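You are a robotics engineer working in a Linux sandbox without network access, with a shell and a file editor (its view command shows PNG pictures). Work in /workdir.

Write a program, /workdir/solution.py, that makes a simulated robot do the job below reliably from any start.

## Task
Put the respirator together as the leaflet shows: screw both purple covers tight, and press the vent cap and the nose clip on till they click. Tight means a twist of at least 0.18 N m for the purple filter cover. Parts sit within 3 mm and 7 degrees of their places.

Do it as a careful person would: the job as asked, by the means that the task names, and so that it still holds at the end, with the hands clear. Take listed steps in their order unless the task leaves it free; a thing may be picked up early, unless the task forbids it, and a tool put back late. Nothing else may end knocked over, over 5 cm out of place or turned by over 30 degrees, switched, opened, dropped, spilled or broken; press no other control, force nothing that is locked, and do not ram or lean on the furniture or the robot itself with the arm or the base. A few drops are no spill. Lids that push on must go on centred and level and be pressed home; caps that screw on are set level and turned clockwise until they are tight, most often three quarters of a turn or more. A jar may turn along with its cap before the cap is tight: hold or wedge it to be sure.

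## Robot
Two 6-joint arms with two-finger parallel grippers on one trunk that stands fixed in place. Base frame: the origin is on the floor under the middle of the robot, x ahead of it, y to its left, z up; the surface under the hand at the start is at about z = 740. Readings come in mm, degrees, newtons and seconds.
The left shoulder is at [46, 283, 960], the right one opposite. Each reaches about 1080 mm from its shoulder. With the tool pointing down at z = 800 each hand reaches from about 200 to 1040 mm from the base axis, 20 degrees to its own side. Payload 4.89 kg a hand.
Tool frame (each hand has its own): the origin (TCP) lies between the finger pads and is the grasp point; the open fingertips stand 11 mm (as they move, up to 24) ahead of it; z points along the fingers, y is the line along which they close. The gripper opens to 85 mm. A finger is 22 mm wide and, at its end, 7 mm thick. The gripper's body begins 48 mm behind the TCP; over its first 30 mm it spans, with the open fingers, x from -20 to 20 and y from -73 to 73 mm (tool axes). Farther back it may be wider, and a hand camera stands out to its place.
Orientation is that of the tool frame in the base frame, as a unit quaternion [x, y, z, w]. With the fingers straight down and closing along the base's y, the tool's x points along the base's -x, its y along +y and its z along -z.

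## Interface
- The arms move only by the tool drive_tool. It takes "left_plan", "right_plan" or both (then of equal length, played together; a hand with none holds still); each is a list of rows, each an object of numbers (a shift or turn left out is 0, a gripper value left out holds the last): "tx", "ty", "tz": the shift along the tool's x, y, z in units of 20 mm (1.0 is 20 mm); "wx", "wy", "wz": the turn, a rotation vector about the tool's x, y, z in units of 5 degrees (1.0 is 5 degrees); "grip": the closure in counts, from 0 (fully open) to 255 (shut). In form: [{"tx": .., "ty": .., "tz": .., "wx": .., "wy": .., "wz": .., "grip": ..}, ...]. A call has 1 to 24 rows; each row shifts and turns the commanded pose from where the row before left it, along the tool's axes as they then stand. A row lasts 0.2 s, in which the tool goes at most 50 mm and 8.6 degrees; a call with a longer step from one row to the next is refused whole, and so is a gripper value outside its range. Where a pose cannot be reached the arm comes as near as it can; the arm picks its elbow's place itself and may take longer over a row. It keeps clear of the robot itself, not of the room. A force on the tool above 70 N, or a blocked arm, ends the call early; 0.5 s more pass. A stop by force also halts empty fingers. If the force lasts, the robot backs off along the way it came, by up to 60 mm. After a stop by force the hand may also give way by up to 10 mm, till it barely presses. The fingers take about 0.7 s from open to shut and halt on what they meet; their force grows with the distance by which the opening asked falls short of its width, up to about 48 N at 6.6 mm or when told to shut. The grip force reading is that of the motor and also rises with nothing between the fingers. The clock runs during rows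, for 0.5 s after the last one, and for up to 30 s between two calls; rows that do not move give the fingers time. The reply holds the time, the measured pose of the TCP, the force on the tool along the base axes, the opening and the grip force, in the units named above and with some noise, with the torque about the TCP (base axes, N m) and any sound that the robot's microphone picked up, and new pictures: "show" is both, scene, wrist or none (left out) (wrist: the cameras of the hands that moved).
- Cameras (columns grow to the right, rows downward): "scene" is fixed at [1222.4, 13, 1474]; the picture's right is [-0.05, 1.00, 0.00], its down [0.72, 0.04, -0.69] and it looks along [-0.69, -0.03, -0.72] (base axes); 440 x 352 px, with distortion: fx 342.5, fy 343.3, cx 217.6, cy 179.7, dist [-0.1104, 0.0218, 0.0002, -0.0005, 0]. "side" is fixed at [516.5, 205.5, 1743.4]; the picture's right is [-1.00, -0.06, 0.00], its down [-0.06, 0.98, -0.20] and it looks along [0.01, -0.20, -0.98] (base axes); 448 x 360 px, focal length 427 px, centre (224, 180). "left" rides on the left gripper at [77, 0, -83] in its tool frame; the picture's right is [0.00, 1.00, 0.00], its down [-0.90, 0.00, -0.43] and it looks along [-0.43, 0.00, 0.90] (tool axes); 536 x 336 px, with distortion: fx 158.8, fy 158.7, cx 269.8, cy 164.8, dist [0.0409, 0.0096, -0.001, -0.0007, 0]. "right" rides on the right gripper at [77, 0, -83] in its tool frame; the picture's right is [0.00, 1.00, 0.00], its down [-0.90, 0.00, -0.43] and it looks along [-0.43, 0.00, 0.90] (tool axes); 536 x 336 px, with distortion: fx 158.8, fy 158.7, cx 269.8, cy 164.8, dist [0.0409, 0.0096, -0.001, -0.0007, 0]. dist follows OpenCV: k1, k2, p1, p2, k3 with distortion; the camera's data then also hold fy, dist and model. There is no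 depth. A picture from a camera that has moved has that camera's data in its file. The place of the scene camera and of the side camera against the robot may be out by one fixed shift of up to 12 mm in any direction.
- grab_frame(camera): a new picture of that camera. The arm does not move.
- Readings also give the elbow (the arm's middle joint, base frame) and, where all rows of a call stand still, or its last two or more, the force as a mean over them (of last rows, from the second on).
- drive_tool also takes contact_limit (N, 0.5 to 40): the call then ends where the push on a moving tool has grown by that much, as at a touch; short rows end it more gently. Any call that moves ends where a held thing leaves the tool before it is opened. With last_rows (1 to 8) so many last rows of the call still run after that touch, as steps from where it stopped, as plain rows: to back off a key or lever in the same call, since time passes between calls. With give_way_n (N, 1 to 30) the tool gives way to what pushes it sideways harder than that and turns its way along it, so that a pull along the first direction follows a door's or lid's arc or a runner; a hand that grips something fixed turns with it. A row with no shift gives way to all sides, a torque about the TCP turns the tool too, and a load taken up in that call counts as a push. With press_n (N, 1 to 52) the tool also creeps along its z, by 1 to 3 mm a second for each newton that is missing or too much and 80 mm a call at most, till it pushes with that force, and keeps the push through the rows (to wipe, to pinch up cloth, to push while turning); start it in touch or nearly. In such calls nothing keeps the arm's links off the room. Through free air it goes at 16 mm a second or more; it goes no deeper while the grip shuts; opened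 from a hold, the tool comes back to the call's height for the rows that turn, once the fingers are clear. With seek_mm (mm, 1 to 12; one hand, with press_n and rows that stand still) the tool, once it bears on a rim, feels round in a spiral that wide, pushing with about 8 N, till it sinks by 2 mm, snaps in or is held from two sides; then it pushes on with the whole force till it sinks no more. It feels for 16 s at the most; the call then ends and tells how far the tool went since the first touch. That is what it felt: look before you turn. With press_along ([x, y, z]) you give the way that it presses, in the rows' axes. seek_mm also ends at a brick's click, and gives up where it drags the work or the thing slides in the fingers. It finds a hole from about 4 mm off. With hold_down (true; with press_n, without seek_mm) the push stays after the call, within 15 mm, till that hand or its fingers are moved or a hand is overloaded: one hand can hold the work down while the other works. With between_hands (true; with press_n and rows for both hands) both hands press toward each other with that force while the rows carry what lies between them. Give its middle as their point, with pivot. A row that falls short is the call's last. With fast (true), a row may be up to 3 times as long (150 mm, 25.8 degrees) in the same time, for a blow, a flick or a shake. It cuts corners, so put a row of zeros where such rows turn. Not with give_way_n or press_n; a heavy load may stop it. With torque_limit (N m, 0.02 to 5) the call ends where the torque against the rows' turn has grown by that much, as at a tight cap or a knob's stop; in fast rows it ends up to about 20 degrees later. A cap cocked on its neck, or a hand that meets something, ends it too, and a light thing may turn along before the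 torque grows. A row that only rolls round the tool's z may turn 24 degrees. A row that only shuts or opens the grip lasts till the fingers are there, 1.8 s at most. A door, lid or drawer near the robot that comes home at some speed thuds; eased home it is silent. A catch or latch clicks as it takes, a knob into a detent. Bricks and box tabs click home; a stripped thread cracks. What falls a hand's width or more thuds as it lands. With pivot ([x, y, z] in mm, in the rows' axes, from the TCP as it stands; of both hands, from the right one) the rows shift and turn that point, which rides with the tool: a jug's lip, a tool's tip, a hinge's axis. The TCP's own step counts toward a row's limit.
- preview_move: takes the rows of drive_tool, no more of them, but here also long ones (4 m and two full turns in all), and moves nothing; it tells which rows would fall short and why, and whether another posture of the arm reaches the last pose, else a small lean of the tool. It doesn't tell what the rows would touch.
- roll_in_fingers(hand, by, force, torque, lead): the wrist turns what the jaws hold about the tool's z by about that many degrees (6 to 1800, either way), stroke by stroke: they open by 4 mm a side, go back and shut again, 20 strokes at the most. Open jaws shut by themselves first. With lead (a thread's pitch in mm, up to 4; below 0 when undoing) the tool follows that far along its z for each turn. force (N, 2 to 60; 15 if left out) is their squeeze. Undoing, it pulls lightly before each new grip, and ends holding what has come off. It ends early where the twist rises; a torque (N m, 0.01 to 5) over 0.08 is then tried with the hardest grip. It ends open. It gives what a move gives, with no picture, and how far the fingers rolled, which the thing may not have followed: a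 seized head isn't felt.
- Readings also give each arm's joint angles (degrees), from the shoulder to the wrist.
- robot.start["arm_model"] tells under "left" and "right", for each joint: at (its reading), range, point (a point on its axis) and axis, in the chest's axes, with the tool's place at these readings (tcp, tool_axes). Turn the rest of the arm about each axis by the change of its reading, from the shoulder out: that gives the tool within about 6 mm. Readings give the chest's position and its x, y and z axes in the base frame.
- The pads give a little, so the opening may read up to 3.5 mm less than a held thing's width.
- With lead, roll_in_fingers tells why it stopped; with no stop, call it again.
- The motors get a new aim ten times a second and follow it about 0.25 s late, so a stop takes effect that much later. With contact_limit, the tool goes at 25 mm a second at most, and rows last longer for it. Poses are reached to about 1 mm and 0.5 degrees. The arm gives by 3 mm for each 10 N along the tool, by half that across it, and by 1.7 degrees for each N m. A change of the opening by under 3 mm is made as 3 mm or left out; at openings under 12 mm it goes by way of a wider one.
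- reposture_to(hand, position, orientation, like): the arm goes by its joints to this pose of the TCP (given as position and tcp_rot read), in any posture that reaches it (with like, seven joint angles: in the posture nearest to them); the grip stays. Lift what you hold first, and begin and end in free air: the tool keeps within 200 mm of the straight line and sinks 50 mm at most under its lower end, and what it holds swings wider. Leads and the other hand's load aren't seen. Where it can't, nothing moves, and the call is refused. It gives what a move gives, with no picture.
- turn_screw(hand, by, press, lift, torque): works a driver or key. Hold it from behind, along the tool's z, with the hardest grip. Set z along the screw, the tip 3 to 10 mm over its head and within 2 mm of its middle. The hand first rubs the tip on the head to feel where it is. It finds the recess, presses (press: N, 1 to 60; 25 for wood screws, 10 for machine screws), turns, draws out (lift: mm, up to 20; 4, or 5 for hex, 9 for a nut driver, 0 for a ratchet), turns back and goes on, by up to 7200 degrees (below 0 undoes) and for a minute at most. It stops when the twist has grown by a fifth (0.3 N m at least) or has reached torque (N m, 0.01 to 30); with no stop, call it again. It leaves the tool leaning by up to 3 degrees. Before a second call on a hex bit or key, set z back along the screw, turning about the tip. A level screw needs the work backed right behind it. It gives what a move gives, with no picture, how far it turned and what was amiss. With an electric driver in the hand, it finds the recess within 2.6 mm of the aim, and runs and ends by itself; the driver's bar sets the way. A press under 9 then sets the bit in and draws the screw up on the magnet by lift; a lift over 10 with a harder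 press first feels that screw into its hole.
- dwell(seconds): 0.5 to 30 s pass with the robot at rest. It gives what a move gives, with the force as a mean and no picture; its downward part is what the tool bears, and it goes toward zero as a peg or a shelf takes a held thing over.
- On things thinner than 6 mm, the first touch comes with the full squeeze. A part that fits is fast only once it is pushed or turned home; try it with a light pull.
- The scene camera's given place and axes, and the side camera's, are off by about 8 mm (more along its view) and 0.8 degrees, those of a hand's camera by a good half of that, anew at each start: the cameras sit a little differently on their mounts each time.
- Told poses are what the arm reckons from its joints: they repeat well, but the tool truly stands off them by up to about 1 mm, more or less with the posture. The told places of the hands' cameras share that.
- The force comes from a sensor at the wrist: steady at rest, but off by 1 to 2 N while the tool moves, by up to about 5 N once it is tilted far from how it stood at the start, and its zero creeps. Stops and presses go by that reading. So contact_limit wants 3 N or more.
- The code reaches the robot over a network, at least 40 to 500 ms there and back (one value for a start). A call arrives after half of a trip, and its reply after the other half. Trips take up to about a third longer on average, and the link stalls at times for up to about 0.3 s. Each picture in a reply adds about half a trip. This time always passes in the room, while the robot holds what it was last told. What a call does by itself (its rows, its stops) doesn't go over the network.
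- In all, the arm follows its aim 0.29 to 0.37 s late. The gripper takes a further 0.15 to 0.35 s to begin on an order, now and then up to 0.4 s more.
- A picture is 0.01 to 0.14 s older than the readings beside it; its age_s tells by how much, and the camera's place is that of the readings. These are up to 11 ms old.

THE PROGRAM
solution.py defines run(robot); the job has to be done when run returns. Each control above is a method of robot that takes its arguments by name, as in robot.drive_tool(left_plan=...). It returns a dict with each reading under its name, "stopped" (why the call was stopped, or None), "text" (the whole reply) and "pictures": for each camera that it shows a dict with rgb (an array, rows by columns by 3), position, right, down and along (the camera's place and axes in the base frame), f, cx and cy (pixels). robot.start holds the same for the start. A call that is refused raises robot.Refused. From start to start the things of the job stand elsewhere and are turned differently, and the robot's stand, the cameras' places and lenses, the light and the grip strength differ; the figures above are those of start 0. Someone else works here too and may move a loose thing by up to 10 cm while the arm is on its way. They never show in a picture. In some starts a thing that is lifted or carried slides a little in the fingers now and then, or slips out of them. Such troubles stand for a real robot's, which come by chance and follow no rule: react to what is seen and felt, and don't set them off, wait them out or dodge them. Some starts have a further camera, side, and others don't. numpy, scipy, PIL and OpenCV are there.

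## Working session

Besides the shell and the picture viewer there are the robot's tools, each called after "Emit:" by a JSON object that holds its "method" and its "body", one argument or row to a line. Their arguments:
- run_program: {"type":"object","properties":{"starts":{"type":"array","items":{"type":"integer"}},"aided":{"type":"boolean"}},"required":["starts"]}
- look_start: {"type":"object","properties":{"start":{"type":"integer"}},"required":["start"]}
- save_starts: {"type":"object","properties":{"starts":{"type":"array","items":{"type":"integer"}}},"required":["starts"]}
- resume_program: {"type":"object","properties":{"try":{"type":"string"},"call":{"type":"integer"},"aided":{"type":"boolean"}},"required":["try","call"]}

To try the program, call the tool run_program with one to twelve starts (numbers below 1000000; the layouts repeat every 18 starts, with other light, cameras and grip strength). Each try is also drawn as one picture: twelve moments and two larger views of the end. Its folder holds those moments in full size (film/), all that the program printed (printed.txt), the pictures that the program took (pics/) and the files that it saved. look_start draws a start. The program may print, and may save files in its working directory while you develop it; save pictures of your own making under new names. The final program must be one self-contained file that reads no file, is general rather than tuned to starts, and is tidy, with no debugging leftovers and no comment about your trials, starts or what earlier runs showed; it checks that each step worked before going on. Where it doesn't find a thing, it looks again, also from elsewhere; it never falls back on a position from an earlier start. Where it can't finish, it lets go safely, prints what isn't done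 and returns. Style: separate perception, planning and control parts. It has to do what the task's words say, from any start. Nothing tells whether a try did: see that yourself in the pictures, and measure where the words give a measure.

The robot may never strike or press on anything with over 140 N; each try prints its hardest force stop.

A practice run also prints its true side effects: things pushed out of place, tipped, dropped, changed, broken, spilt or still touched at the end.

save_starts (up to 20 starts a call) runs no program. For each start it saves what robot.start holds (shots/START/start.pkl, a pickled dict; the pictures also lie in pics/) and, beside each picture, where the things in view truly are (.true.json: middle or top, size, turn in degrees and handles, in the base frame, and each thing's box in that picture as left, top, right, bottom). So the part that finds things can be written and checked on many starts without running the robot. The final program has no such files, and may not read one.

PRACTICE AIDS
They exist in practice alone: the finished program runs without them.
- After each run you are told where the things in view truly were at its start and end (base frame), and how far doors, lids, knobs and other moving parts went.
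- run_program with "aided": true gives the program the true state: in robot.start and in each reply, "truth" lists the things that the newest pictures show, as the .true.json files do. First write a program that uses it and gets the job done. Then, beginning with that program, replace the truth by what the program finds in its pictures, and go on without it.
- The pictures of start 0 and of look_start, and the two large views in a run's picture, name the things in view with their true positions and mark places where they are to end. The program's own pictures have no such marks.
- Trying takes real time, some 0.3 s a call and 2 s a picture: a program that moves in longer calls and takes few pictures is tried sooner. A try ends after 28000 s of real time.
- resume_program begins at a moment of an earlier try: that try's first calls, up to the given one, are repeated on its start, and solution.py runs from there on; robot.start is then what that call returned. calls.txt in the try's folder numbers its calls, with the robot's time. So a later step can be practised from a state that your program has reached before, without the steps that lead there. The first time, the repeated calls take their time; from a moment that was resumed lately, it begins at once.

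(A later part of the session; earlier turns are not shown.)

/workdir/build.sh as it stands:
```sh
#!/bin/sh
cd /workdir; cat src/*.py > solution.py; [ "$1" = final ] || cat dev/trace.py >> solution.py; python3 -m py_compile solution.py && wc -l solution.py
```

```bash
cd /workdir; md5sum solution.py keep/solution_057.py; ls runs/057_start6005/pics | grep png | tail -32 | tr '\n' ' '; tail -110 runs/057_start6005/calls.txt | awk '{printf "%s:%s:%s ", $1,$2,substr($4,1,5)}'; echo; cat src/b_x_parts.py src/b_y_scene.py
```

```text
72822e626cd07b5123719cbdba6935dd  solution.py
72822e626cd07b5123719cbdba6935dd  keep/solution_057.py
512_right.png 516_right.png 519_right.png 523_right.png 532_right.png 535_right.png 572_right.png 575_right.png 578_right.png 581_right.png 586_left.png 589_left.png 592_left.png 595_left.png 599_left.png 602_left.png 606_left.png 609_left.png 614_left.png 617_left.png 620_left.png 623_left.png 627_right.png 631_right.png 635_left.png 641_left.png 644_left.png 648_left.png 651_left.png 655_left.png 658_left.png 662_left.png 500:813.2:drive 501:818.9:drive 502:823.5:drive 503:824.5:drive 504:825.5:drive 505:826.6:drive 506:828.7:drive 507:833.4:drive 508:835.1:drive 509:836.7:drive 510:838.3:drive 511:840.0:drive 512:841.0:drive 513:843.3:drive 514:845.5:drive 515:847.5:drive 516:850.6:drive 517:852.2:drive 518:853.9:drive 519:855.7:drive 520:856.8:dwell 521:857.0:grab_ 522:860.5:drive 523:861.7:dwell 524:861.8:grab_ 525:863.9:drive 526:865.0:dwell 527:865.2:grab_ 528:867.3:drive 529:868.4:dwell 530:868.5:grab_ 531:872.5:drive 532:877.3:drive 533:878.4:dwell 534:878.6:grab_ 535:880.8:drive 536:881.9:dwell 537:882.0:grab_ 538:884.2:drive 539:885.3:dwell 540:885.4:grab_ 541:895.2:drive 542:896.4:dwell 543:896.5:grab_ 544:898.4:drive 545:900.7:drive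 546:901.8:dwell 547:901.9:grab_ 548:905.0:drive 549:906.1:dwell 550:906.2:grab_ 551:907.7:drive 552:909.8:drive 553:911.0:dwell 554:911.1:grab_ 555:914.1:drive 556:915.3:dwell 557:915.4:grab_ 558:916.9:drive 559:919.1:drive 560:920.2:dwell 561:920.3:grab_ 562:923.6:drive 563:924.7:dwell 564:924.8:grab_ 565:926.7:drive 566:927.8:dwell 567:927.9:grab_ 568:931.4:drive 569:932.5:dwell 570:932.6:grab_ 571:939.4:drive 572:943.6:drive 573:944.7:dwell 574:944.9:grab_ 575:947.3:drive 576:951.5:drive 577:952.6:dwell 578:952.7:grab_ 579:959.2:drive 580:963.4:drive 581:964.5:dwell 582:964.6:grab_ 583:966.1:drive 584:971.9:drive 585:973.7:drive 586:974.8:dwell 587:974.9:grab_ 588:977.8:drive 589:979.0:dwell 590:979.1:grab_ 591:980.6:drive 592:982.7:drive 593:983.8:dwell 594:984.0:grab_ 595:987.0:drive 596:988.2:dwell 597:988.3:grab_ 598:989.8:drive 599:992.0:drive 600:993.1:dwell 601:993.2:grab_ 602:996.2:drive 603:997.4:dwell 604:997.5:grab_ 605:999.0:drive 606:1001.1:drive 607:1002.2:dwell 608:1002.4:grab_ 609:1008.2:drive 


# ---- Loose parts. ----

@dataclass(frozen=True)
class Kind:
    """A kind of part. Its outline lies `face` above its foot."""
    name: str
    count: int
    tint: str
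    width: float
    face: float
    height: float
    length: float = 0.0                     # of a part that isn't round
    bore: float = 0.0
    spokes: tuple = ()                      # radii between which its top has dark slots
    knob: float = 0.0                       # width of what rises above the outline
    stand: float = 0.0                      # height of the rails that it is laid out on

    @property
    def radius(self):
        return np.hypot(self.width, self.length) / 2

    @property
    def thin(self):
        return self.height < 6

    def distance(self, points):
        """Signed distance from the outline."""
        if self.length:
            return box_distance(points, self.length, self.width, 5.0)
        return norm(points[..., :2]) - self.width / 2

    def outline(self):
        if self.length:
            return rounded(self.length, self.width, 5.0, self.face, 2.0)
        return circle(self.width / 2, self.face)


VALVE = Kind("valve disc", 3, "blue", 24.0, 1.7, 11.0, knob=12.0)
RING = Kind("sealing ring", 2, "warm", 51.3, 5.0, 5.0, bore=31.0, stand=8.0)
CLIP = Kind("nose clip", 1, "warm", 20.0, 11.0, 12.0, length=40.0)
CAP = Kind("vent cap", 1, "plain", 39.0, 19.5, 21.0, spokes=(6.0, 15.0))
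CARTRIDGE = Kind("filter cartridge", 2, "plain", 52.0, 26.0, 26.0, spokes=(8.0, 20.0))
DISC = Kind("filter disc", 2, "plain", 46.0, 5.0, 5.0, stand=8.0)
COVER = Kind("filter cover", 2, "purple", 65.4, 28.0, 41.0, knob=48.0)
KINDS = (VALVE, RING, CLIP, CAP, CARTRIDGE, DISC, COVER)


@dataclass(eq=False)
class Part:
    kind: Kind
    pose: np.ndarray
    score: float = 1.0
    astray: bool = False                    # it has fallen onto the mask or against it


def match_part(view, kind, points, yaws):
    """For each yaw, how well each place of a top view fits as the middle of a part's outline."""
    colours = view.sample(view.project(points))
    tint, light = view.tint(kind.tint, colours), view.brightness(colours)
    span, cell, scores = kind.radius * 2 + 20, norm(points[0, 1] - points[0, 0]), []
    for yaw in yaws:
        offsets = grid(make_pose((0, 0), 0, -yaw), span, span, cell)
        distance, radius = kind.distance(offsets), norm(offsets)
        inside, around = (distance < -1) & (radius >= kind.bore / 2), (distance > 3) & (distance < 9)
        fits = mean_over(tint, inside)
        if kind.tint == "plain":
            first, last = kind.spokes or (6.0, 17.0)
            for angle in range(0, 360, 90):
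                side = offsets[..., :2] @ bearing(angle) >= 0.6 * radius
                rim = mean_over(light, inside & side & (radius > last))
                slots = rim - mean_over(light, side & (radius > first) & (radius < last))
                lighter = rim - mean_over(light, around & side)
                shows = (slots + 0.02) / 0.1 if kind.spokes else np.minimum(1.5 - np.abs(slots) / 0.1, lighter / 0.1)
                fits = np.min([fits, shows, 2 * mean_over(tint, inside & side) - 1], axis=0)
        scores.append(np.maximum(fits, 0) * (1 - mean_over(tint, around)))
    return np.array(scores)


def find_parts(views, area, size, cell=2.0):
    """All parts that views from above show in an area, the clearest first."""
    found = []
    for kind in KINDS:
        points = grid(area, size[0] + 130, size[1] + 130, cell, kind.stand + kind.face)
        yaws = np.arange(0, 180, 15) if kind.length else [0]
        scores, total = 0, 0
        for view in views:
            slant = norm((view.eye - points)[..., :2]) / (view.eye - points)[..., 2]
            whole = cv2.erode(view.sees(points).astype(np.uint8), np.ones((int(kind.width / cell) + 1,) * 2))
            weight = whole * np.exp(-(slant / 0.5) ** 2)
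            scores, total = scores + match_part(view, kind, points, yaws) * weight, total + weight
        scores = scores / np.maximum(total, 0.02)
        best = scores.max(0)
        for row, column in np.argwhere((best > 0.2) & (best == cv2.dilate(best, np.ones((7, 7))))):
            pose = make_pose(points[row, column], area[2] + kind.stand, area[3] + yaws[scores[:, row, column].argmax()])
            found.append(Part(kind, pose, best[row, column]))
    parts = []
    for part in sorted(found, key=lambda part: -part.score):
        if all(norm((part.pose - other.pose)[:2]) > 0.4 * (part.kind.width + other.kind.width) for other in parts):
            parts.append(part)
    return [part for part in parts if box_distance(to_local(area, part.pose[:3]), *size) < 0]


def shows_part(view, kind, pose):
    """Whether a view of the mask shows a part's own colours at this pose, and not those of its bare seat."""
    outer, inner = (view.sample(view.project(to_world(pose, kind.outline()[0][None] * [k, k, 1]))) for k in (0.8, 0.6))
    if kind.tint == "plain":
        return view.tint("plain", inner).mean() > 0.78 and (bool(kind.spokes) or view.brightness(inner).std() < 0.155)
    glaring = view.tint("teal", outer) * (kind.tint == "blue")      # glare turns blue to teal
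    return np.maximum(view.tint(kind.tint, outer), glaring).mean() > 0.35


def part_edges(view, pose, reach, kind):
    """A part's silhouette: its foot where its side faces the camera, and its face elsewhere."""
    def judge(inner, outer):
        lighter = (view.brightness(inner) - view.brightness(outer) - 0.05) / 0.15
        differs = np.maximum(1 - view.tint(kind.tint, outer), lighter)
        return 2 * view.tint(kind.tint, inner) * np.minimum(differs, 1) - 0.3

    (points, normals), eye = kind.outline(), to_local(pose, view.eye)
    points[((eye - points) * normals).sum(1) > 0, 2] = 0
    knob = [(0, 0, z, kind.knob / 2) for z in np.linspace(kind.face + 1, kind.height, 3) if kind.knob]
    return Edges(view, pose, points, normals, judge, reach, ~hidden(eye, points, knob, 1.5))


def fit_part(views, kind, pose, free):
    return fit_outline(views, pose, partial(part_edges, kind=kind), free + [YAW] * bool(kind.length))


def fit_stray(views, kind, pose):
    """Fits a part at any height and tilt, and tells how well the three best views show it so."""
    pose, shares = fit_part(views, kind, pose, [X, Y, Z, LEAN_X, LEAN_Y])
    if norm(pose[4:]) < 10:
        pose, shares = fit_part(views, kind, pose * (X + Y + Z), [X, Y, Z])
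    return pose, np.sort(shares)[-3:].mean()


def find_strays(views, kind, mask, cell=3.0):
    """The thin parts of a kind that views from all sides show on the mask or close around it."""
    offsets = grid(np.zeros(6), kind.width + 20, kind.width + 20, cell)
    distance = kind.distance(offsets)
    inside, around = (distance < -2) & (norm(offsets) >= kind.bore / 2), (distance > 2) & (distance < 9)
    points = np.array([grid(mask, 330, 330, cell, z) for z in range(5, 110, 9)])
    scores = []
    for view in views:
        colours = view.sample(view.project(points))
        shade = view.tint(kind.tint, colours) * np.clip(view.brightness(colours) + 0.9, 0, 1) * view.sees(points)
        scores.append([mean_over(layer, inside) - mean_over(layer, around) for layer in shade])
    scores = np.sort(scores, axis=0)[-3:].mean(0) * (box_distance(to_local(mask, points), *PLATE) < NEAR_PLATE)
    peaks = (scores == maximum_filter(scores, 5)) & (scores > 0.15)
    strays = []
    for point in points[peaks][np.argsort(-scores[peaks])[:10]]:
        leans = [(0, 0)] + [30 * bearing(angle) for angle in range(0, 360, 90)]
        fits = [fit_stray(views, kind, make_pose(point, point[2] - kind.face, 0, lean)) for lean in leans]
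        pose, share = fit_stray(views, kind, max(fits, key=lambda fit: fit[1])[0])
        if share > 0.61 and sum(shows_part(view, kind, pose) for view in views) > 1:
            strays.append(Part(kind, pose, share, astray=True))
    return strays


def measure_part(views, part, floor):
    """Fits a loose part to a view from above and any closer ones; None if they disagree.

    It lies level on the board or on its rails unless the views clearly show otherwise.
    """
    if part.astray:                         # it has just been measured from all sides
        return part.pose
    kind = part.kind
    fits = [fit_part(views, kind, make_pose(part.pose, floor + height, part.pose[3]), [X, Y])
            for height in {0.0, kind.stand}]
    pose, shares = max(fits, key=lambda fit: fit[1].mean())
    if len(views) == 1:
        return pose
    leans = [part.pose[4:]] + [30 * bearing(angle) for angle in range(0, 360, 90) if shares.min() < 0.7]
    fits = [fit_part(views, kind, np.r_[part.pose[:4], lean], [X, Y, Z, LEAN_X, LEAN_Y]) for lean in leans]
    free, free_shares = max(fits, key=lambda fit: fit[1].mean())
    if (norm(free[4:]) > 16 or abs(free[2] - pose[2]) > 4) and free_shares.min() > max(shares.min() + 0.1, 0.4):
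        return free
    (above, _), (close, share) = (fit_part([view], kind, pose, [X, Y]) for view in (views[0], views[-1]))
    return above if share[0] > 0.2 and norm((above - close)[:2]) < 3.5 else None


def seat_offset(view, kind, place):
    """How far off its place a view clearly shows a part, or None if the part is neither there nor just beside it."""
    starts = [place] + [place + np.r_[8 * bearing(angle), 0, 0, 0, 0] for angle in range(0, 360, 45)]
    fits = [fit_part([view], kind, start, [X, Y]) for start in starts if shows_part(view, kind, start)]
    pose, shares = max(fits, key=lambda fit: fit[1][0], default=(place, [0]))
    if shares[0] > 0.45 and norm((pose - place)[:2]) > 3.3 and shows_part(view, kind, pose):
        return (pose - place) * (X + Y)
    return np.zeros(6) if shows_part(view, kind, place) else None


class Scene:
    """What is known of the board, the mask and the parts."""

    def __init__(self, board):
        self.board, self.mask = board, None
        self.parts, self.rails = [], []
        self.misses = []                    # tool poses at which a grasp has failed
        self.discs = list(MASK_BODY)        # the mask with what is fitted to it

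    @property
    def floor(self):
        return self.board[2]

    def on_rails(self, part):
        return any(norm(part.pose[:3] - rail) < 4.5 for rail in self.rails)

    def propped(self, part):
        """Whether a thin part rests on something other than the board or its rails."""
        return part.kind.thin and (part.pose[4:].any() or part.pose[2] > self.floor + 2 and not self.on_rails(part))

    def note_parts(self, views, area, size, forget):
        """Enters the parts that these views show in an area; within `forget` of its middle they replace all others."""
        def apart(part, others):
            return all(norm((part.pose - other.pose)[:2]) > 20 for other in others)

        found = [part for part in find_parts(views, area, size)
                 if box_distance(to_local(self.mask, part.pose[:3]), *PLATE) > 0
                 and box_distance(to_local(self.board, part.pose[:3]), *BOARD) < (80 if part.score > 0.55 else 0)]
        near = [part for part in found if norm((part.pose - area)[:2]) < forget]
        self.parts = near + [part for part in self.parts if norm((part.pose - area)[:2]) >= forget and apart(part, near)]
        self.parts += [part for part in found if part.score > 0.6 and apart(part, self.parts)]

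    def cup_under(self, part):
        local = to_local(self.mask, part.pose[:3])
        return next((cup for cup in CUPS if local[2] > RIM - 20 and norm(local[:2] - cup) < 7), None)

    def note_stray(self, stray):
        self.parts = [stray] + [part for part in self.parts if part.kind is not stray.kind
                                or box_distance(to_local(self.mask, part.pose[:3]), *PLATE) > NEAR_PLATE]

    def note_mask(self, view):
        """Follows the mask; tells whether this view shows it well enough to aim by."""
        for yaws in (np.arange(-8, 9, 4), np.arange(-60, 61, 4)):
            rough = match_mask(view, self.mask, 130, self.mask[3] + yaws, self.discs)[1]
            pose, share = fit_mask(view, rough, self.discs)
            if share > 0.2:
                self.mask = pose
                return norm((pose[:3] - view.eye)[:2]) < 45
        return False

    def mask_stayed(self, view):
        pose, share = fit_mask(view, self.mask, self.discs)
        return share > 0.06 and norm((pose - self.mask)[:2]) < 2.5

    def note_fitted(self, step):
        self.discs += [(*step.xy, step.foot + z, step.kind.radius) for z in (0, step.kind.face)]
        if step.kind.knob:
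            self.discs.append((*step.xy, step.foot + step.kind.height, step.kind.knob / 2))
```

```bash
cd /workdir && python3 - <<'E'
import glob
from PIL import Image, ImageDraw
fs=sorted(glob.glob('runs/057_start6005/pics/*.png'))[-30:]
W=Image.new('RGB',(1560,1100))
for i,f in enumerate(fs):
    im=Image.open(f).convert('RGB').crop((138,0,398,220)); ImageDraw.Draw(im).text((2,2),f.split('/')[-1][:5],fill='red'); W.paste(im,(260*(i%6),220*(i//6)))
W.save('view/a.png')
E
sed -n 60,175p src/d_control.py
```

```text
        except self.robot.Refused as refusal:
            raise Failed(f"a move was refused: {refusal}") from refusal
        if stopped and "left the tool" in stopped:
            self.aim, self.hold = self.pose, None
            raise Lost("the part left the fingers")
        return stopped

    def _rows(self, path, step):
        rows, at = [], self.aim
        for goal in path:
            change = goal - at
            count = int(np.ceil(max(norm(change[:3]) / step, norm(change[3:]) / 7.5, 0.01)))
            for _ in range(count):
                frame, after = tool_axes(at), at + change / count
                spin = Rotation.from_matrix(frame.T @ tool_axes(after)).as_rotvec(degrees=True)
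                values = np.r_[(after - at)[:3] @ frame / 20, spin / 5]
                rows.append(dict(zip(("tx", "ty", "tz", "wx", "wy", "wz"), values.tolist())))
                at = after
        return rows

    def _follow(self, path, step, **options):
        rows = self._rows(path, step)
        for first in range(0, len(rows), 24):
            stopped = self._drive(rows[first:first + 24], **options)
            if stopped:
                self.aim = self.pose
                return stopped
        self.aim = np.array(path[-1], float)
        return None

    def move(self, *path, step=45.0):
        """Goes through poses in free air, and learns from where the tool ends what was truly commanded."""
        if self._follow(path, step):
            raise Failed("the hand met something on its way")
        error = self.pose - self.aim
        if norm(error[:3]) > 10 or norm(error[3:]) > 6:
            self.aim = self.pose
            raise Failed("the arm fell short")
        trust = [1 if norm(error[:3]) > 1.5 else 0.3, 1 if norm(error[3:]) > 1 else 0.3]
        self.aim = self.aim + error * np.repeat(trust, 3)

    def settle(self, goal):
        """Makes up for what a move has missed."""
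        for _ in range(3):
            self.move(goal)
            if norm((self.pose - goal)[:3]) < 0.6:
                break

    def feel(self, goal, step=2.0, force=4.0):
        """Goes straight toward a pose and stops at a touch, which it tells."""
        start = self.aim
        if not self._follow([goal], step, contact_limit=force):
            return False
        way = unit((goal - start)[:3])
        self.aim = np.r_[start[:3] + way * ((self.pose - start)[:3] @ way), goal[3:]]
        return True

    def press(self, force, rows=({},) * 4, **options):
        """Pushes along the fingers while the rows run. Gives the pose under that push and why it was stopped."""
        stopped = self._drive(list(rows), press_n=force, **options)
        pose = self.pose
        given = GIVE * max(self.read("ft_force")[2], 0) * tool_axes(pose)[:, 2]
        self.aim = np.r_[pose[:3] + given, pose[3], self.aim[4:]]
        return pose, stopped

    def grip(self, opening):
        counts = np.interp(opening, [0, 4.3, 11.2, 18.4, 32.4, 45.4, 58.3, 72.4, 85.3],
                           [255, 240, 220, 200, 160, 120, 80, 40, 0])
        self._drive([{"grip": float(counts)}])

    def grips(self, handling):
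        """Whether opening and grip force are those of a held part; a single reading of the force may dip."""
        for _ in range(4):
            if abs(self.opening - handling.holding) < 2.5 and self.read("grip_force") > 4:
                return True
            self.rest()
        return False

    def release(self, opening):
        self.hold = None
        self.grip(opening)

    def rest(self):
        self._take(self.robot.dwell(seconds=0.5))

    def look(self):
        self.rest()
        return View(self.robot.grab_frame(camera=self.side)["pictures"][self.side], self.mount, self.pose)

    def screw(self, loose, most=1200.0):
        """Turns a held cap clockwise until it is tight, and tells whether it got so.

        It pushes all the while, so that the work can't turn along.
        """
        limit, turned, careful, tight = self.reach.roll_limit - 12, 0.0, 0, False
        idle = self.read("moment")[2]
        self.grip(0)
        while turned < most and not tight:
            before = self.roll
            if limit - before < 20:
                pose = self.pose
                self.move(pose)
                self.grip(loose)
                self.move(turned_to(pose, pose[3] + before + limit))
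                self.settle(turned_to(pose, pose[3] + before + limit))
                self.grip(0)
            elif careful:
                self.press(18, [{"wz": 0.3}] * 2 + [{}] * 2)
                careful -= 1
            else:
                rows = [{"wz": 2.0}] * min(int((limit - before) / 10), 22) + [{}] * 2
                careful = 15 * bool(self.press(12, rows, torque_limit=0.2)[1])
            turned += max(self.roll - before, 0)
            tight = self.read("moment")[2] - idle > TIGHT
        self.move(self.pose)
        return tight
```

View /workdir/view/a.png

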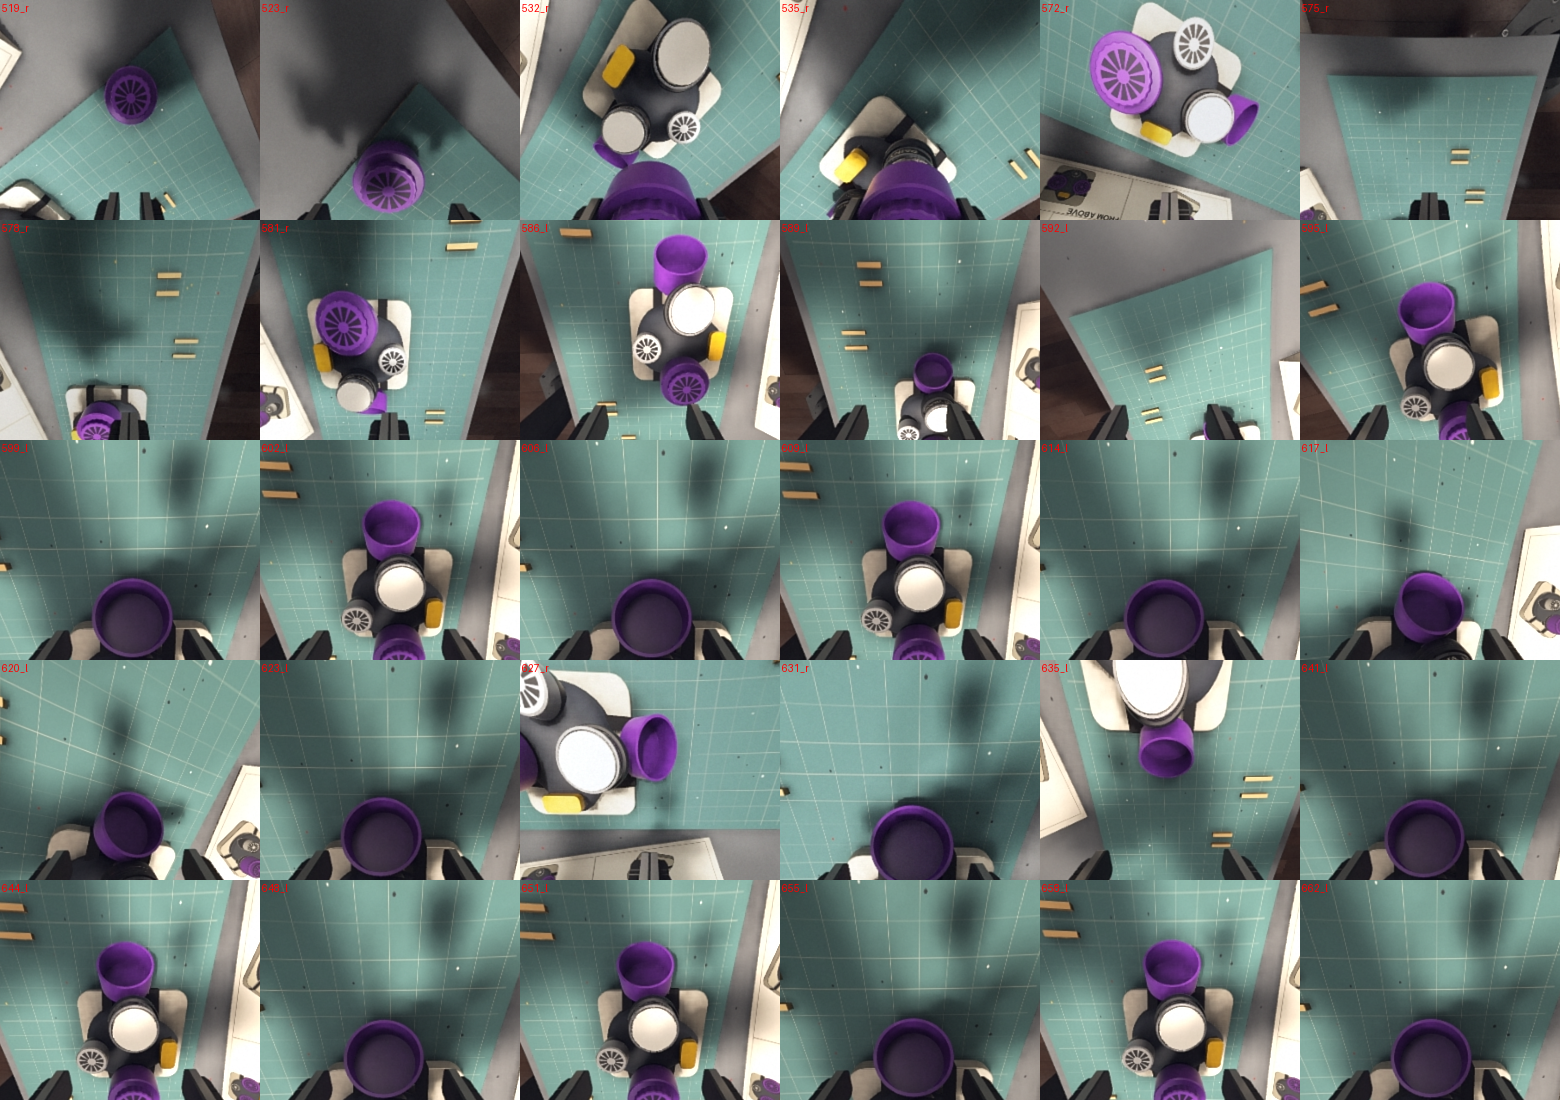

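```bash
cd /workdir && python3 - <<'E'
import glob
from PIL import Image, ImageDraw
fs=sorted(glob.glob('runs/057_start6005/pics/*.png'))[-48:-28]
W=Image.new('RGB',(1500,960))
for i,f in enumerate(fs):
    im=Image.open(f).convert('RGB').crop((118,0,418,240)); ImageDraw.Draw(im).text((2,2),f.split('/')[-1][:5],fill='red'); W.paste(im,(300*(i%5),240*(i//5)))
W.save('view/a.png')
E
sed -n 425,480p runs/057_start6005/calls.txt | awk '{printf "%s:%s:%s ", $1,$2,substr($4,1,5)}'; grep -n grab runs/057_start6005/calls.txt | tail -48 | head -20 | cut -d' ' -f1,2 | tr '\n' ' '
```

```text
425:674.6:dwell 426:674.7:grab_ 427:676.7:drive 428:677.8:dwell 429:677.9:grab_ 430:679.1:drive 431:682.4:drive 432:683.8:drive 433:685.5:drive 434:686.9:drive 435:690.7:drive 436:692.3:drive 437:694.0:drive 438:695.1:dwell 439:695.2:grab_ 440:700.0:drive 441:704.3:drive 442:705.4:dwell 443:705.5:grab_ 444:707.8:drive 445:709.9:drive 446:711.0:dwell 447:711.2:grab_ 448:712.6:drive 449:715.3:drive 450:716.3:drive 451:717.7:drive 452:719.1:drive 453:720.6:drive 454:723.0:drive 455:724.7:drive 456:725.8:dwell 457:725.9:grab_ 458:727.7:drive 459:728.8:dwell 460:729.0:grab_ 461:733.5:drive 462:737.5:drive 463:738.6:dwell 464:738.8:grab_ 465:743.1:drive 466:744.2:dwell 467:744.4:grab_ 468:747.8:drive 469:748.9:dwell 470:749.0:grab_ 471:751.2:drive 472:753.4:drive 473:754.5:dwell 474:754.6:grab_ 475:756.3:drive 476:758.9:drive 477:759.9:drive 478:761.5:drive 479:763.7:drive 480:765.1:drive 368:368 582.2 379:379 600.4 382:382 605.4 386:386 611.0 396:396 625.5 399:399 629.0 409:409 645.8 413:413 655.1 417:417 660.7 426:426 674.7 429:429 677.9 439:439 695.2 443:443 705.5 447:447 711.2 457:457 725.9 460:460 729.0 464:464 738.8 467:467 744.4 470:470 749.0 474:474 754.6 
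```

View /workdir/view/a.png

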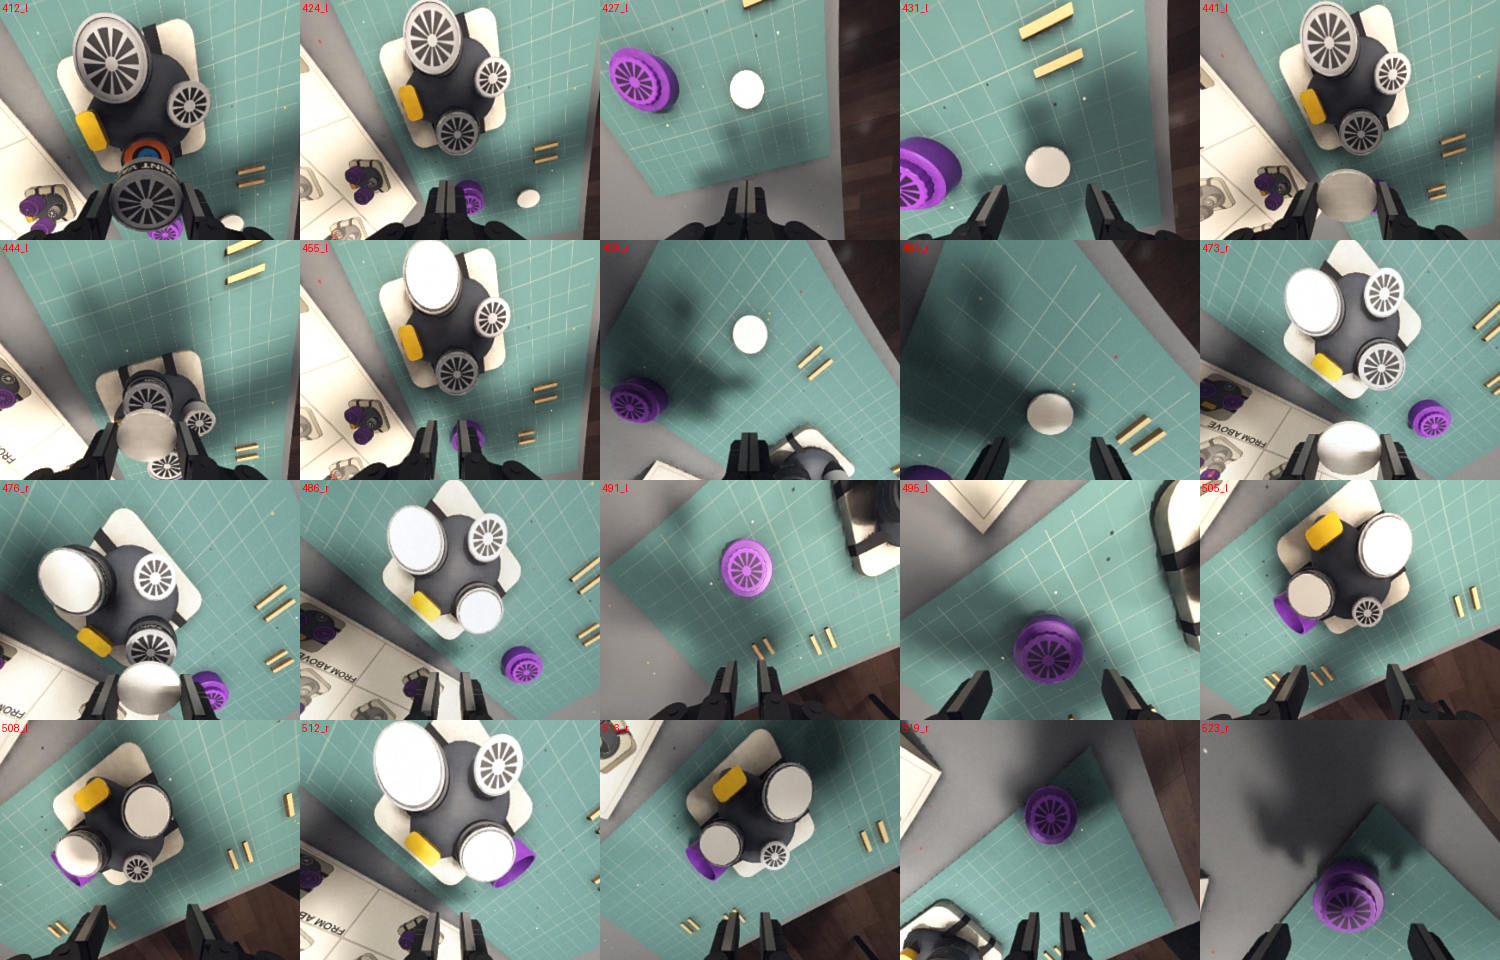

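```bash
cd /workdir && ls runs | cut -d_ -f1 | sort | uniq -c | awk '{printf "%s:%s ",$2,$1}'; echo; for d in runs/0*; do if [ -f $d/trace.txt ] && grep -q "left the" $d/trace.txt; then echo -n "$(basename $d): "; grep -B6 "left the tool" $d/trace.txt | grep -E "pick|left the tool" | sed -E 's/.* pick ([a-z]+ [a-z]+) .*/\1/; s/.*\* ([0-9.]+) .* at (.*)/@\1 \2;/' | tr '\n' ' ' | cut -c1-200; echo; fi; done | grep -E "^0(1[6-9]|2[0-9]|3[0-9]|44)" | head -70
```

```text
002:1 003:1 004:1 005:1 006:1 007:1 008:1 009:1 010:1 011:1 012:1 013:1 014:2 015:10 016:1 017:1 018:6 019:12 020:1 021:1 022:12 023:3 024:12 025:1 026:1 027:3 028:3 029:3 030:2 031:1 032:12 033:2 034:4 035:6 036:12 037:1 038:4 039:12 040:2 041:6 042:8 043:8 044:12 045:1 046:1 047:6 048:4 049:5 050:6 051:12 052:1 056:6 057:12 
019_start9: vent cap @492.7 [825.9, -5.5, 830.3]; 
022_start15: valve disc   !pick: Dropped the sealing ring is no longer in the fingers @381.4 [682.5, 134.6, 828.0];   !pick: Dropped the part left the fingers @400.8 [681.6, 134.5, 810.9]; 
022_start23: sealing ring sealing ring @370.7 [600.0, -50.6, 929.4]; 
024_start53: filter cartridge @639.8 [850.6, 245.9, 783.3]; 
024_start56:   !pick: Failed the fingers did not close on the filter disc filter disc @777.1 [815.3, 210.7, 783.0]; 
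028_start61: @158.2 [538.4, 97.9, 825.3]; 
029_start61: @189.6 [533.6, -116.9, 807.2]; filter cartridge @922.8 [780.3, 245.4, 829.5]; @1107.6 [713.7, 31.9, 873.3]; 
029_start63: @977.4 [784.2, -112.3, 872.6]; 
034_start1011: @262.5 [432.3, -102.3, 854.1]; @388.5 [431.3, -113.6, 918.9]; @599.0 [779.7, 247.8, 829.1]; @647.7 [779.4, 248.9, 897.2]; 
034_start53: @806.5 [849.9, 245.9, 782.6]; 
034_start56: @559.9 [814.5, 210.6, 782.7]; 
035_start1009: @491.5 [765.4, -88.8, 871.8]; 
035_start72: @497.7 [614.2, -99.1, 872.0]; 
035_start73: @443.1 [636.0, -202.4, 870.8]; 
```

```bash
cd /workdir && for b in 019 022 024 032 036 039 044 051 057; do echo "$b: traces $(ls runs/${b}_*/trace.txt 2>/dev/null | wc -l); pics $(for d in runs/${b}_*; do echo -n "${d##*start}:$(ls $d/pics | grep -c png) "; done)"; done; for d in runs/019_* runs/022_* runs/024_* runs/03[269]_* runs/044_*; do [ -f $d/trace.txt ] && grep -H -E "thud|left the tool" $d/trace.txt | cut -c1-170; done | head -30
```

```text
019: traces 12; pics 1:92 10:89 11:93 12:94 13:88 14:45 16:91 2:91 6:90 7:85 8:86 9:90 
022: traces 12; pics 13:65 14:79 15:107 17:100 20:101 22:99 23:109 25:97 29:105 30:126 33:97 34:103 
024: traces 12; pics 13:103 14:100 30:101 50:70 51:97 52:103 53:101 54:101 55:106 56:103 57:102 58:99 
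032: traces 0; pics 1001:103 1002:101 1003:107 1004:100 1005:97 1006:105 1007:99 1008:97 1009:66 1010:99 1011:103 1012:99 
036: traces 0; pics 2003:102 2004:102 2005:106 2006:98 2007:105 2008:100 2009:113 2010:73 2011:103 2012:100 2013:100 2014:103 
039: traces 0; pics 3005:99 3006:120 3007:86 3008:99 3009:97 3010:99 3011:103 3012:99 3013:101 3014:99 3015:101 3016:100 
044: traces 0; pics 4001:103 4002:99 4003:97 4004:92 4005:101 4006:100 4007:99 4008:103 4009:103 4010:100 4011:101 4012:105 
051: traces 0; pics 5001:97 5002:99 5003:99 5004:4 5005:110 5006:114 5007:97 5008:99 5009:101 5010:103 5011:99 5012:99 
057: traces 0; pics 6001:99 6002:106 6003:101 6004:115 6005:123 6006:117 6007:99 6008:100 6009:103 6010:112 6011:103 6012:98 
runs/019_start9/trace.txt:     * 492.7 [] stopped in row 3 (right hand): the held thing left the tool; the commanded pose is now the measured one at [825.9, -5.5, 830.3]
runs/022_start15/trace.txt:     * 381.4 [] the held thing left the tool; the commanded pose is now the  at [682.5, 134.6, 828.0]
runs/022_start15/trace.txt:     * 400.8 [] the held thing left the tool; the commanded pose is now the  at [681.6, 134.5, 810.9]
runs/022_start23/trace.txt:     * 370.7 ['heard: thud'] the held thing left the tool; the commanded pose is now the at [600.0, -50.6, 929.4]
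runs/024_start53/trace.txt:     * 639.8 [] the held thing left the tool; the commanded pose is now the  at [850.6, 245.9, 783.3]
runs/024_start56/trace.txt:     * 777.1 [] the held thing left the tool; the commanded pose is now the  at [815.3, 210.7, 783.0]
```

```bash
cd /workdir && ./build.sh
```

```text
1542 solution.py
```

Emit:
{"method": "run_program", "body": {
  "starts": [6005,6004,6006,6010],
  "aided": true
}}

```text
start 6005: the program ran to its end; ended at 1025 s after 610 calls; force stops 0; side effects: none; picture: runs/058_start6005/film.png
truly, at the start (base frame, mm): respirator mask middle [752.0, -73.0, 789.0], turned -135.0 degrees; blue valve disc middle [653.0, -133.0, 754.0], turned -20.0 degrees; blue valve disc middle [710.0, -250.0, 754.0], turned -180.0 degrees; blue valve disc middle [660.0, 112.0, 754.0], turned -93.0 degrees; orange sealing ring middle [755.0, 136.0, 759.0], turned -135.0 degrees; grey filter cartridge middle [805.0, 255.0, 762.0], turned 12.0 degrees; white filter disc middle [851.0, 175.0, 759.0], turned -135.0 degrees; orange sealing ring middle [543.0, -76.0, 759.0], turned -135.0 degrees; grey filter cartridge middle [626.0, -190.0, 762.0], turned 139.0 degrees; white filter disc middle [504.0, -172.0, 759.0], turned -135.0 degrees; purple filter cover middle [907.0, 60.0, 769.0], turned 72.0 degrees; purple filter cover middle [598.0, -342.0, 769.0], turned -93.0 degrees; silver vent cap middle [847.0, -7.0, 759.0], turned 117.0 degrees; yellow nose clip middle [550.0, 27.0, 755.0], turned -50.0 degrees; leaflet middle [943.0, -251.0, 873.0], turned -126.0 degrees; teal project board middle [716.0, -37.0, 748.0], turned -135.0 degrees
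truly, at the end (base frame, mm): respirator mask middle [752.0, -73.0, 789.0], turned -135.0 degrees; blue valve disc middle [719.0, -106.0, 822.0], turned -22.0 degrees; blue valve disc middle [784.0, -41.0, 822.0], turned -177.0 degrees; blue valve disc middle [714.0, -36.0, 824.0], turned -91.0 degrees; orange sealing ring middle [719.0, -106.0, 819.0], turned -140.0 degrees; grey filter cartridge middle [785.0, -41.0, 835.0], turned 36.0 degrees; white filter disc middle [719.0, -105.0, 848.0], turned -140.0 degrees; orange sealing ring middle [784.0, -42.0, 819.0], turned -135.0 degrees; grey filter cartridge middle [720.0, -105.0, 835.0], turned 144.0 degrees; white filter disc middle [784.0, -41.0, 848.0], turned -141.0 degrees; purple filter cover middle [719.0, -106.0, 843.0], turned 55.0 degrees; purple filter cover middle [784.0, -41.0, 843.0], turned -110.0 degrees; silver vent cap middle [715.0, -37.0, 824.0], turned 123.0 degrees; yellow nose clip middle [784.0, -106.0, 817.0], turned -135.0 degrees
last step 12 cpu 58 pics 105 | s2[40] !pick: Failed the valve disc is not where it was seen | s12[96] * 893.7 [] the held thing left the tool; the commanded pose is now the at [631.6, -298.5,  | s12[96] !aim_at_seat: Lost the part left the fingers | s12[98] tried seat, fast False

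start 6004: the program ran to its end; ended at 1240 s after 594 calls; force stops 0; side effects: none; picture: runs/058_start6004/film.png
truly, at the start (base frame, mm): respirator mask middle [716.0, -37.0, 789.0], turned -135.0 degrees; blue valve disc middle [433.0, -63.0, 754.0], turned 96.0 degrees; blue valve disc middle [635.0, -256.0, 754.0], turned 48.0 degrees; blue valve disc middle [565.0, 125.0, 751.0], turned 63.0 degrees; orange sealing ring middle [720.0, 171.0, 759.0], turned -135.0 degrees; grey filter cartridge middle [660.0, 110.0, 762.0], turned -175.0 degrees; white filter disc middle [815.0, 210.0, 759.0], turned -135.0 degrees; orange sealing ring middle [508.0, -41.0, 759.0], turned -135.0 degrees; grey filter cartridge middle [658.0, -170.0, 762.0], turned 33.0 degrees; white filter disc middle [469.0, -136.0, 759.0], turned -135.0 degrees; purple filter cover middle [983.0, 170.0, 769.0], turned -108.0 degrees; purple filter cover middle [477.0, -237.0, 769.0], turned -53.0 degrees; silver vent cap middle [769.0, 99.0, 759.0], turned 94.0 degrees; yellow nose clip middle [538.0, -156.0, 755.0], turned -13.0 degrees; teal project board middle [681.0, -2.0, 748.0], turned -135.0 degrees; leaflet middle [857.0, -256.0, 873.0], turned -137.0 degrees
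truly, at the end (base frame, mm): respirator mask middle [716.0, -36.0, 789.0], turned -135.0 degrees; blue valve disc middle [680.0, 0.0, 824.0], turned 90.0 degrees; blue valve disc middle [748.0, -4.0, 822.0], turned 43.0 degrees; blue valve disc middle [684.0, -69.0, 822.0], turned 69.0 degrees; orange sealing ring middle [685.0, -69.0, 819.0], turned -135.0 degrees; grey filter cartridge middle [685.0, -69.0, 835.0], turned -170.0 degrees; white filter disc middle [684.0, -69.0, 848.0], turned -130.0 degrees; orange sealing ring middle [749.0, -3.0, 819.0], turned -135.0 degrees; grey filter cartridge middle [749.0, -3.0, 835.0], turned 39.0 degrees; white filter disc middle [748.0, -3.0, 848.0], turned -141.0 degrees; purple filter cover middle [684.0, -69.0, 843.0], turned -159.0 degrees; purple filter cover middle [749.0, -4.0, 843.0], turned -62.0 degrees; silver vent cap middle [679.0, 0.0, 824.0], turned 99.0 degrees; yellow nose clip middle [749.0, -69.0, 817.0], turned 45.0 degrees
last step 12 cpu 54 pics 96 |

start 6006: the program ran to its end; ended at 838 s after 546 calls; force stops 0; side effects: none; picture: runs/058_start6006/film.png
truly, at the start (base frame, mm): respirator mask middle [716.0, -108.0, 789.0], turned -135.0 degrees; blue valve disc middle [758.0, 189.0, 754.0], turned -157.0 degrees; blue valve disc middle [904.0, -22.0, 754.0], turned 78.0 degrees; blue valve disc middle [679.0, -243.0, 754.0], turned -118.0 degrees; orange sealing ring middle [720.0, 100.0, 759.0], turned -135.0 degrees; grey filter cartridge middle [805.0, -2.0, 762.0], turned -150.0 degrees; white filter disc middle [815.0, 139.0, 759.0], turned -135.0 degrees; orange sealing ring middle [508.0, -112.0, 759.0], turned -135.0 degrees; grey filter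 cartridge middle [582.0, -216.0, 762.0], turned -125.0 degrees; white filter disc middle [469.0, -207.0, 759.0], turned -135.0 degrees; purple filter cover middle [834.0, 222.0, 769.0], turned -133.0 degrees; purple filter cover middle [406.0, -171.0, 769.0], turned -45.0 degrees; silver vent cap middle [964.0, 96.0, 759.0], turned -76.0 degrees; yellow nose clip middle [590.0, -371.0, 755.0], turned 50.0 degrees; leaflet middle [846.0, -316.0, 873.0], turned -135.0 degrees; teal project board middle [681.0, -73.0, 748.0], turned -135.0 degrees
truly, at the end (base frame, mm): respirator mask middle [716.0, -108.0, 789.0], turned -135.0 degrees; blue valve disc middle [680.0, -71.0, 824.0], turned -146.0 degrees; blue valve disc middle [749.0, -75.0, 822.0], turned 48.0 degrees; blue valve disc middle [684.0, -140.0, 822.0], turned -117.0 degrees; orange sealing ring middle [684.0, -141.0, 819.0], turned -134.0 degrees; grey filter cartridge middle [805.0, -2.0, 762.0], turned -150.0 degrees; white filter disc middle [815.0, 139.0, 759.0], turned -135.0 degrees; orange sealing ring middle [749.0, -76.0, 819.0], turned -139.0 degrees; grey filter cartridge middle [582.0, -216.0, 762.0], turned -125.0 degrees; white filter disc middle [469.0, -207.0, 759.0], turned -135.0 degrees; purple filter cover middle [834.0, 222.0, 769.0], turned -133.0 degrees; purple filter cover middle [406.0, -171.0, 769.0], turned -44.0 degrees; silver vent cap middle [519.0, -320.0, 759.0], turned -45.0 degrees; yellow nose clip middle [749.0, -141.0, 817.0], turned 45.0 degrees
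Stopped: the vent cap does not go down on the vent. Not done: vent cap (vent), filter cartridge (first cup), filter cartridge (second cup), filter disc (first cup), filter disc (second cup), filter cover (first cup), filter cover (second cup).
last step 6 cpu 48 pics 94 | s6[62] * 480.0 [] the held thing left the tool; the commanded pose is now the  at [918.7, 70.9, 9 | s6[62] !lay_down: Lost the part left the fingers | s6[64] tried seat, fast False | s6[70] !attempt: Failed the vent cap does not go down on the vent | s6[74] !attempt: Failed the vent cap does not go down on the vent | s6[78] !attempt: Failed the vent cap does not go down on the vent | s6[82] !attempt: Failed the vent cap does not go down on the vent | s6[86] !attempt: Failed the vent cap does not go down on the vent | s6[90] !attempt: Failed the vent cap does not go down on the vent | s6[94] !attempt: Failed the vent cap does not go down on the vent

start 6010: the program ran to its end; ended at 1005 s after 653 calls; force stops 0; side effects: none; picture: runs/058_start6010/film.png
truly, at the start (base frame, mm): respirator mask middle [716.0, -108.0, 789.0], turned -135.0 degrees; blue valve disc middle [696.0, 48.0, 754.0], turned -135.0 degrees; blue valve disc middle [534.0, -227.0, 754.0], turned -47.0 degrees; blue valve disc middle [631.0, -13.0, 754.0], turned -65.0 degrees; orange sealing ring middle [720.0, 100.0, 759.0], turned -135.0 degrees; grey filter cartridge middle [791.0, 30.0, 762.0], turned -135.0 degrees; white filter disc middle [815.0, 139.0, 759.0], turned -135.0 degrees; orange sealing ring middle [508.0, -112.0, 759.0], turned -135.0 degrees; grey filter cartridge middle [572.0, -299.0, 762.0], turned 47.0 degrees; white filter disc middle [469.0, -207.0, 759.0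], turned -135.0 degrees; purple filter cover middle [984.0, 52.0, 769.0], turned -90.0 degrees; purple filter cover middle [394.0, -151.0, 769.0], turned 50.0 degrees; silver vent cap middle [594.0, -157.0, 759.0], turned 6.0 degrees; yellow nose clip middle [617.0, -237.0, 755.0], turned 168.0 degrees; teal project board middle [681.0, -73.0, 748.0], turned -135.0 degrees
truly, at the end (base frame, mm): respirator mask middle [716.0, -108.0, 789.0], turned -136.0 degrees; blue valve disc middle [749.0, -76.0, 822.0], turned -100.0 degrees; blue valve disc middle [680.0, -70.0, 824.0], turned -42.0 degrees; blue valve disc middle [683.0, -140.0, 822.0], turned -66.0 degrees; orange sealing ring middle [683.0, -141.0, 819.0], turned -123.0 degrees; grey filter cartridge middle [683.0, -141.0, 835.0], turned -126.0 degrees; white filter disc middle [683.0, -140.0, 848.0], turned -133.0 degrees; orange sealing ring middle [749.0, -75.0, 819.0], turned -102.0 degrees; grey filter cartridge middle [749.0, -76.0, 835.0], turned 50.0 degrees; white filter disc middle [749.0, -75.0, 848.0], turned -129.0 degrees; purple filter cover middle [683.0, -140.0, 843.0], turned -134.0 degrees; purple filter cover middle [749.0, -76.0, 843.0], turned 42.0 degrees; silver vent cap middle [679.0, -71.0, 824.0], turned 1.0 degrees; yellow nose clip middle [748.0, -141.0, 817.0], turned -136.0 degrees
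last step 12 cpu 60 pics 107 | s4[50] * 334.9 [] the held thing left the tool; the commanded pose is now th at [784.4, -115.1, 9 | s4[50] !aim_at_seat: Lost the part left the fingers | s4[55] tried seat, fast False | s5[63] * 438.6 [] the held thing left the tool; the commanded pose is now the at [616.8, -236.3,  | s5[63] !pick: Lost the part left the fingers | s5[65] tried seat, fast False
```

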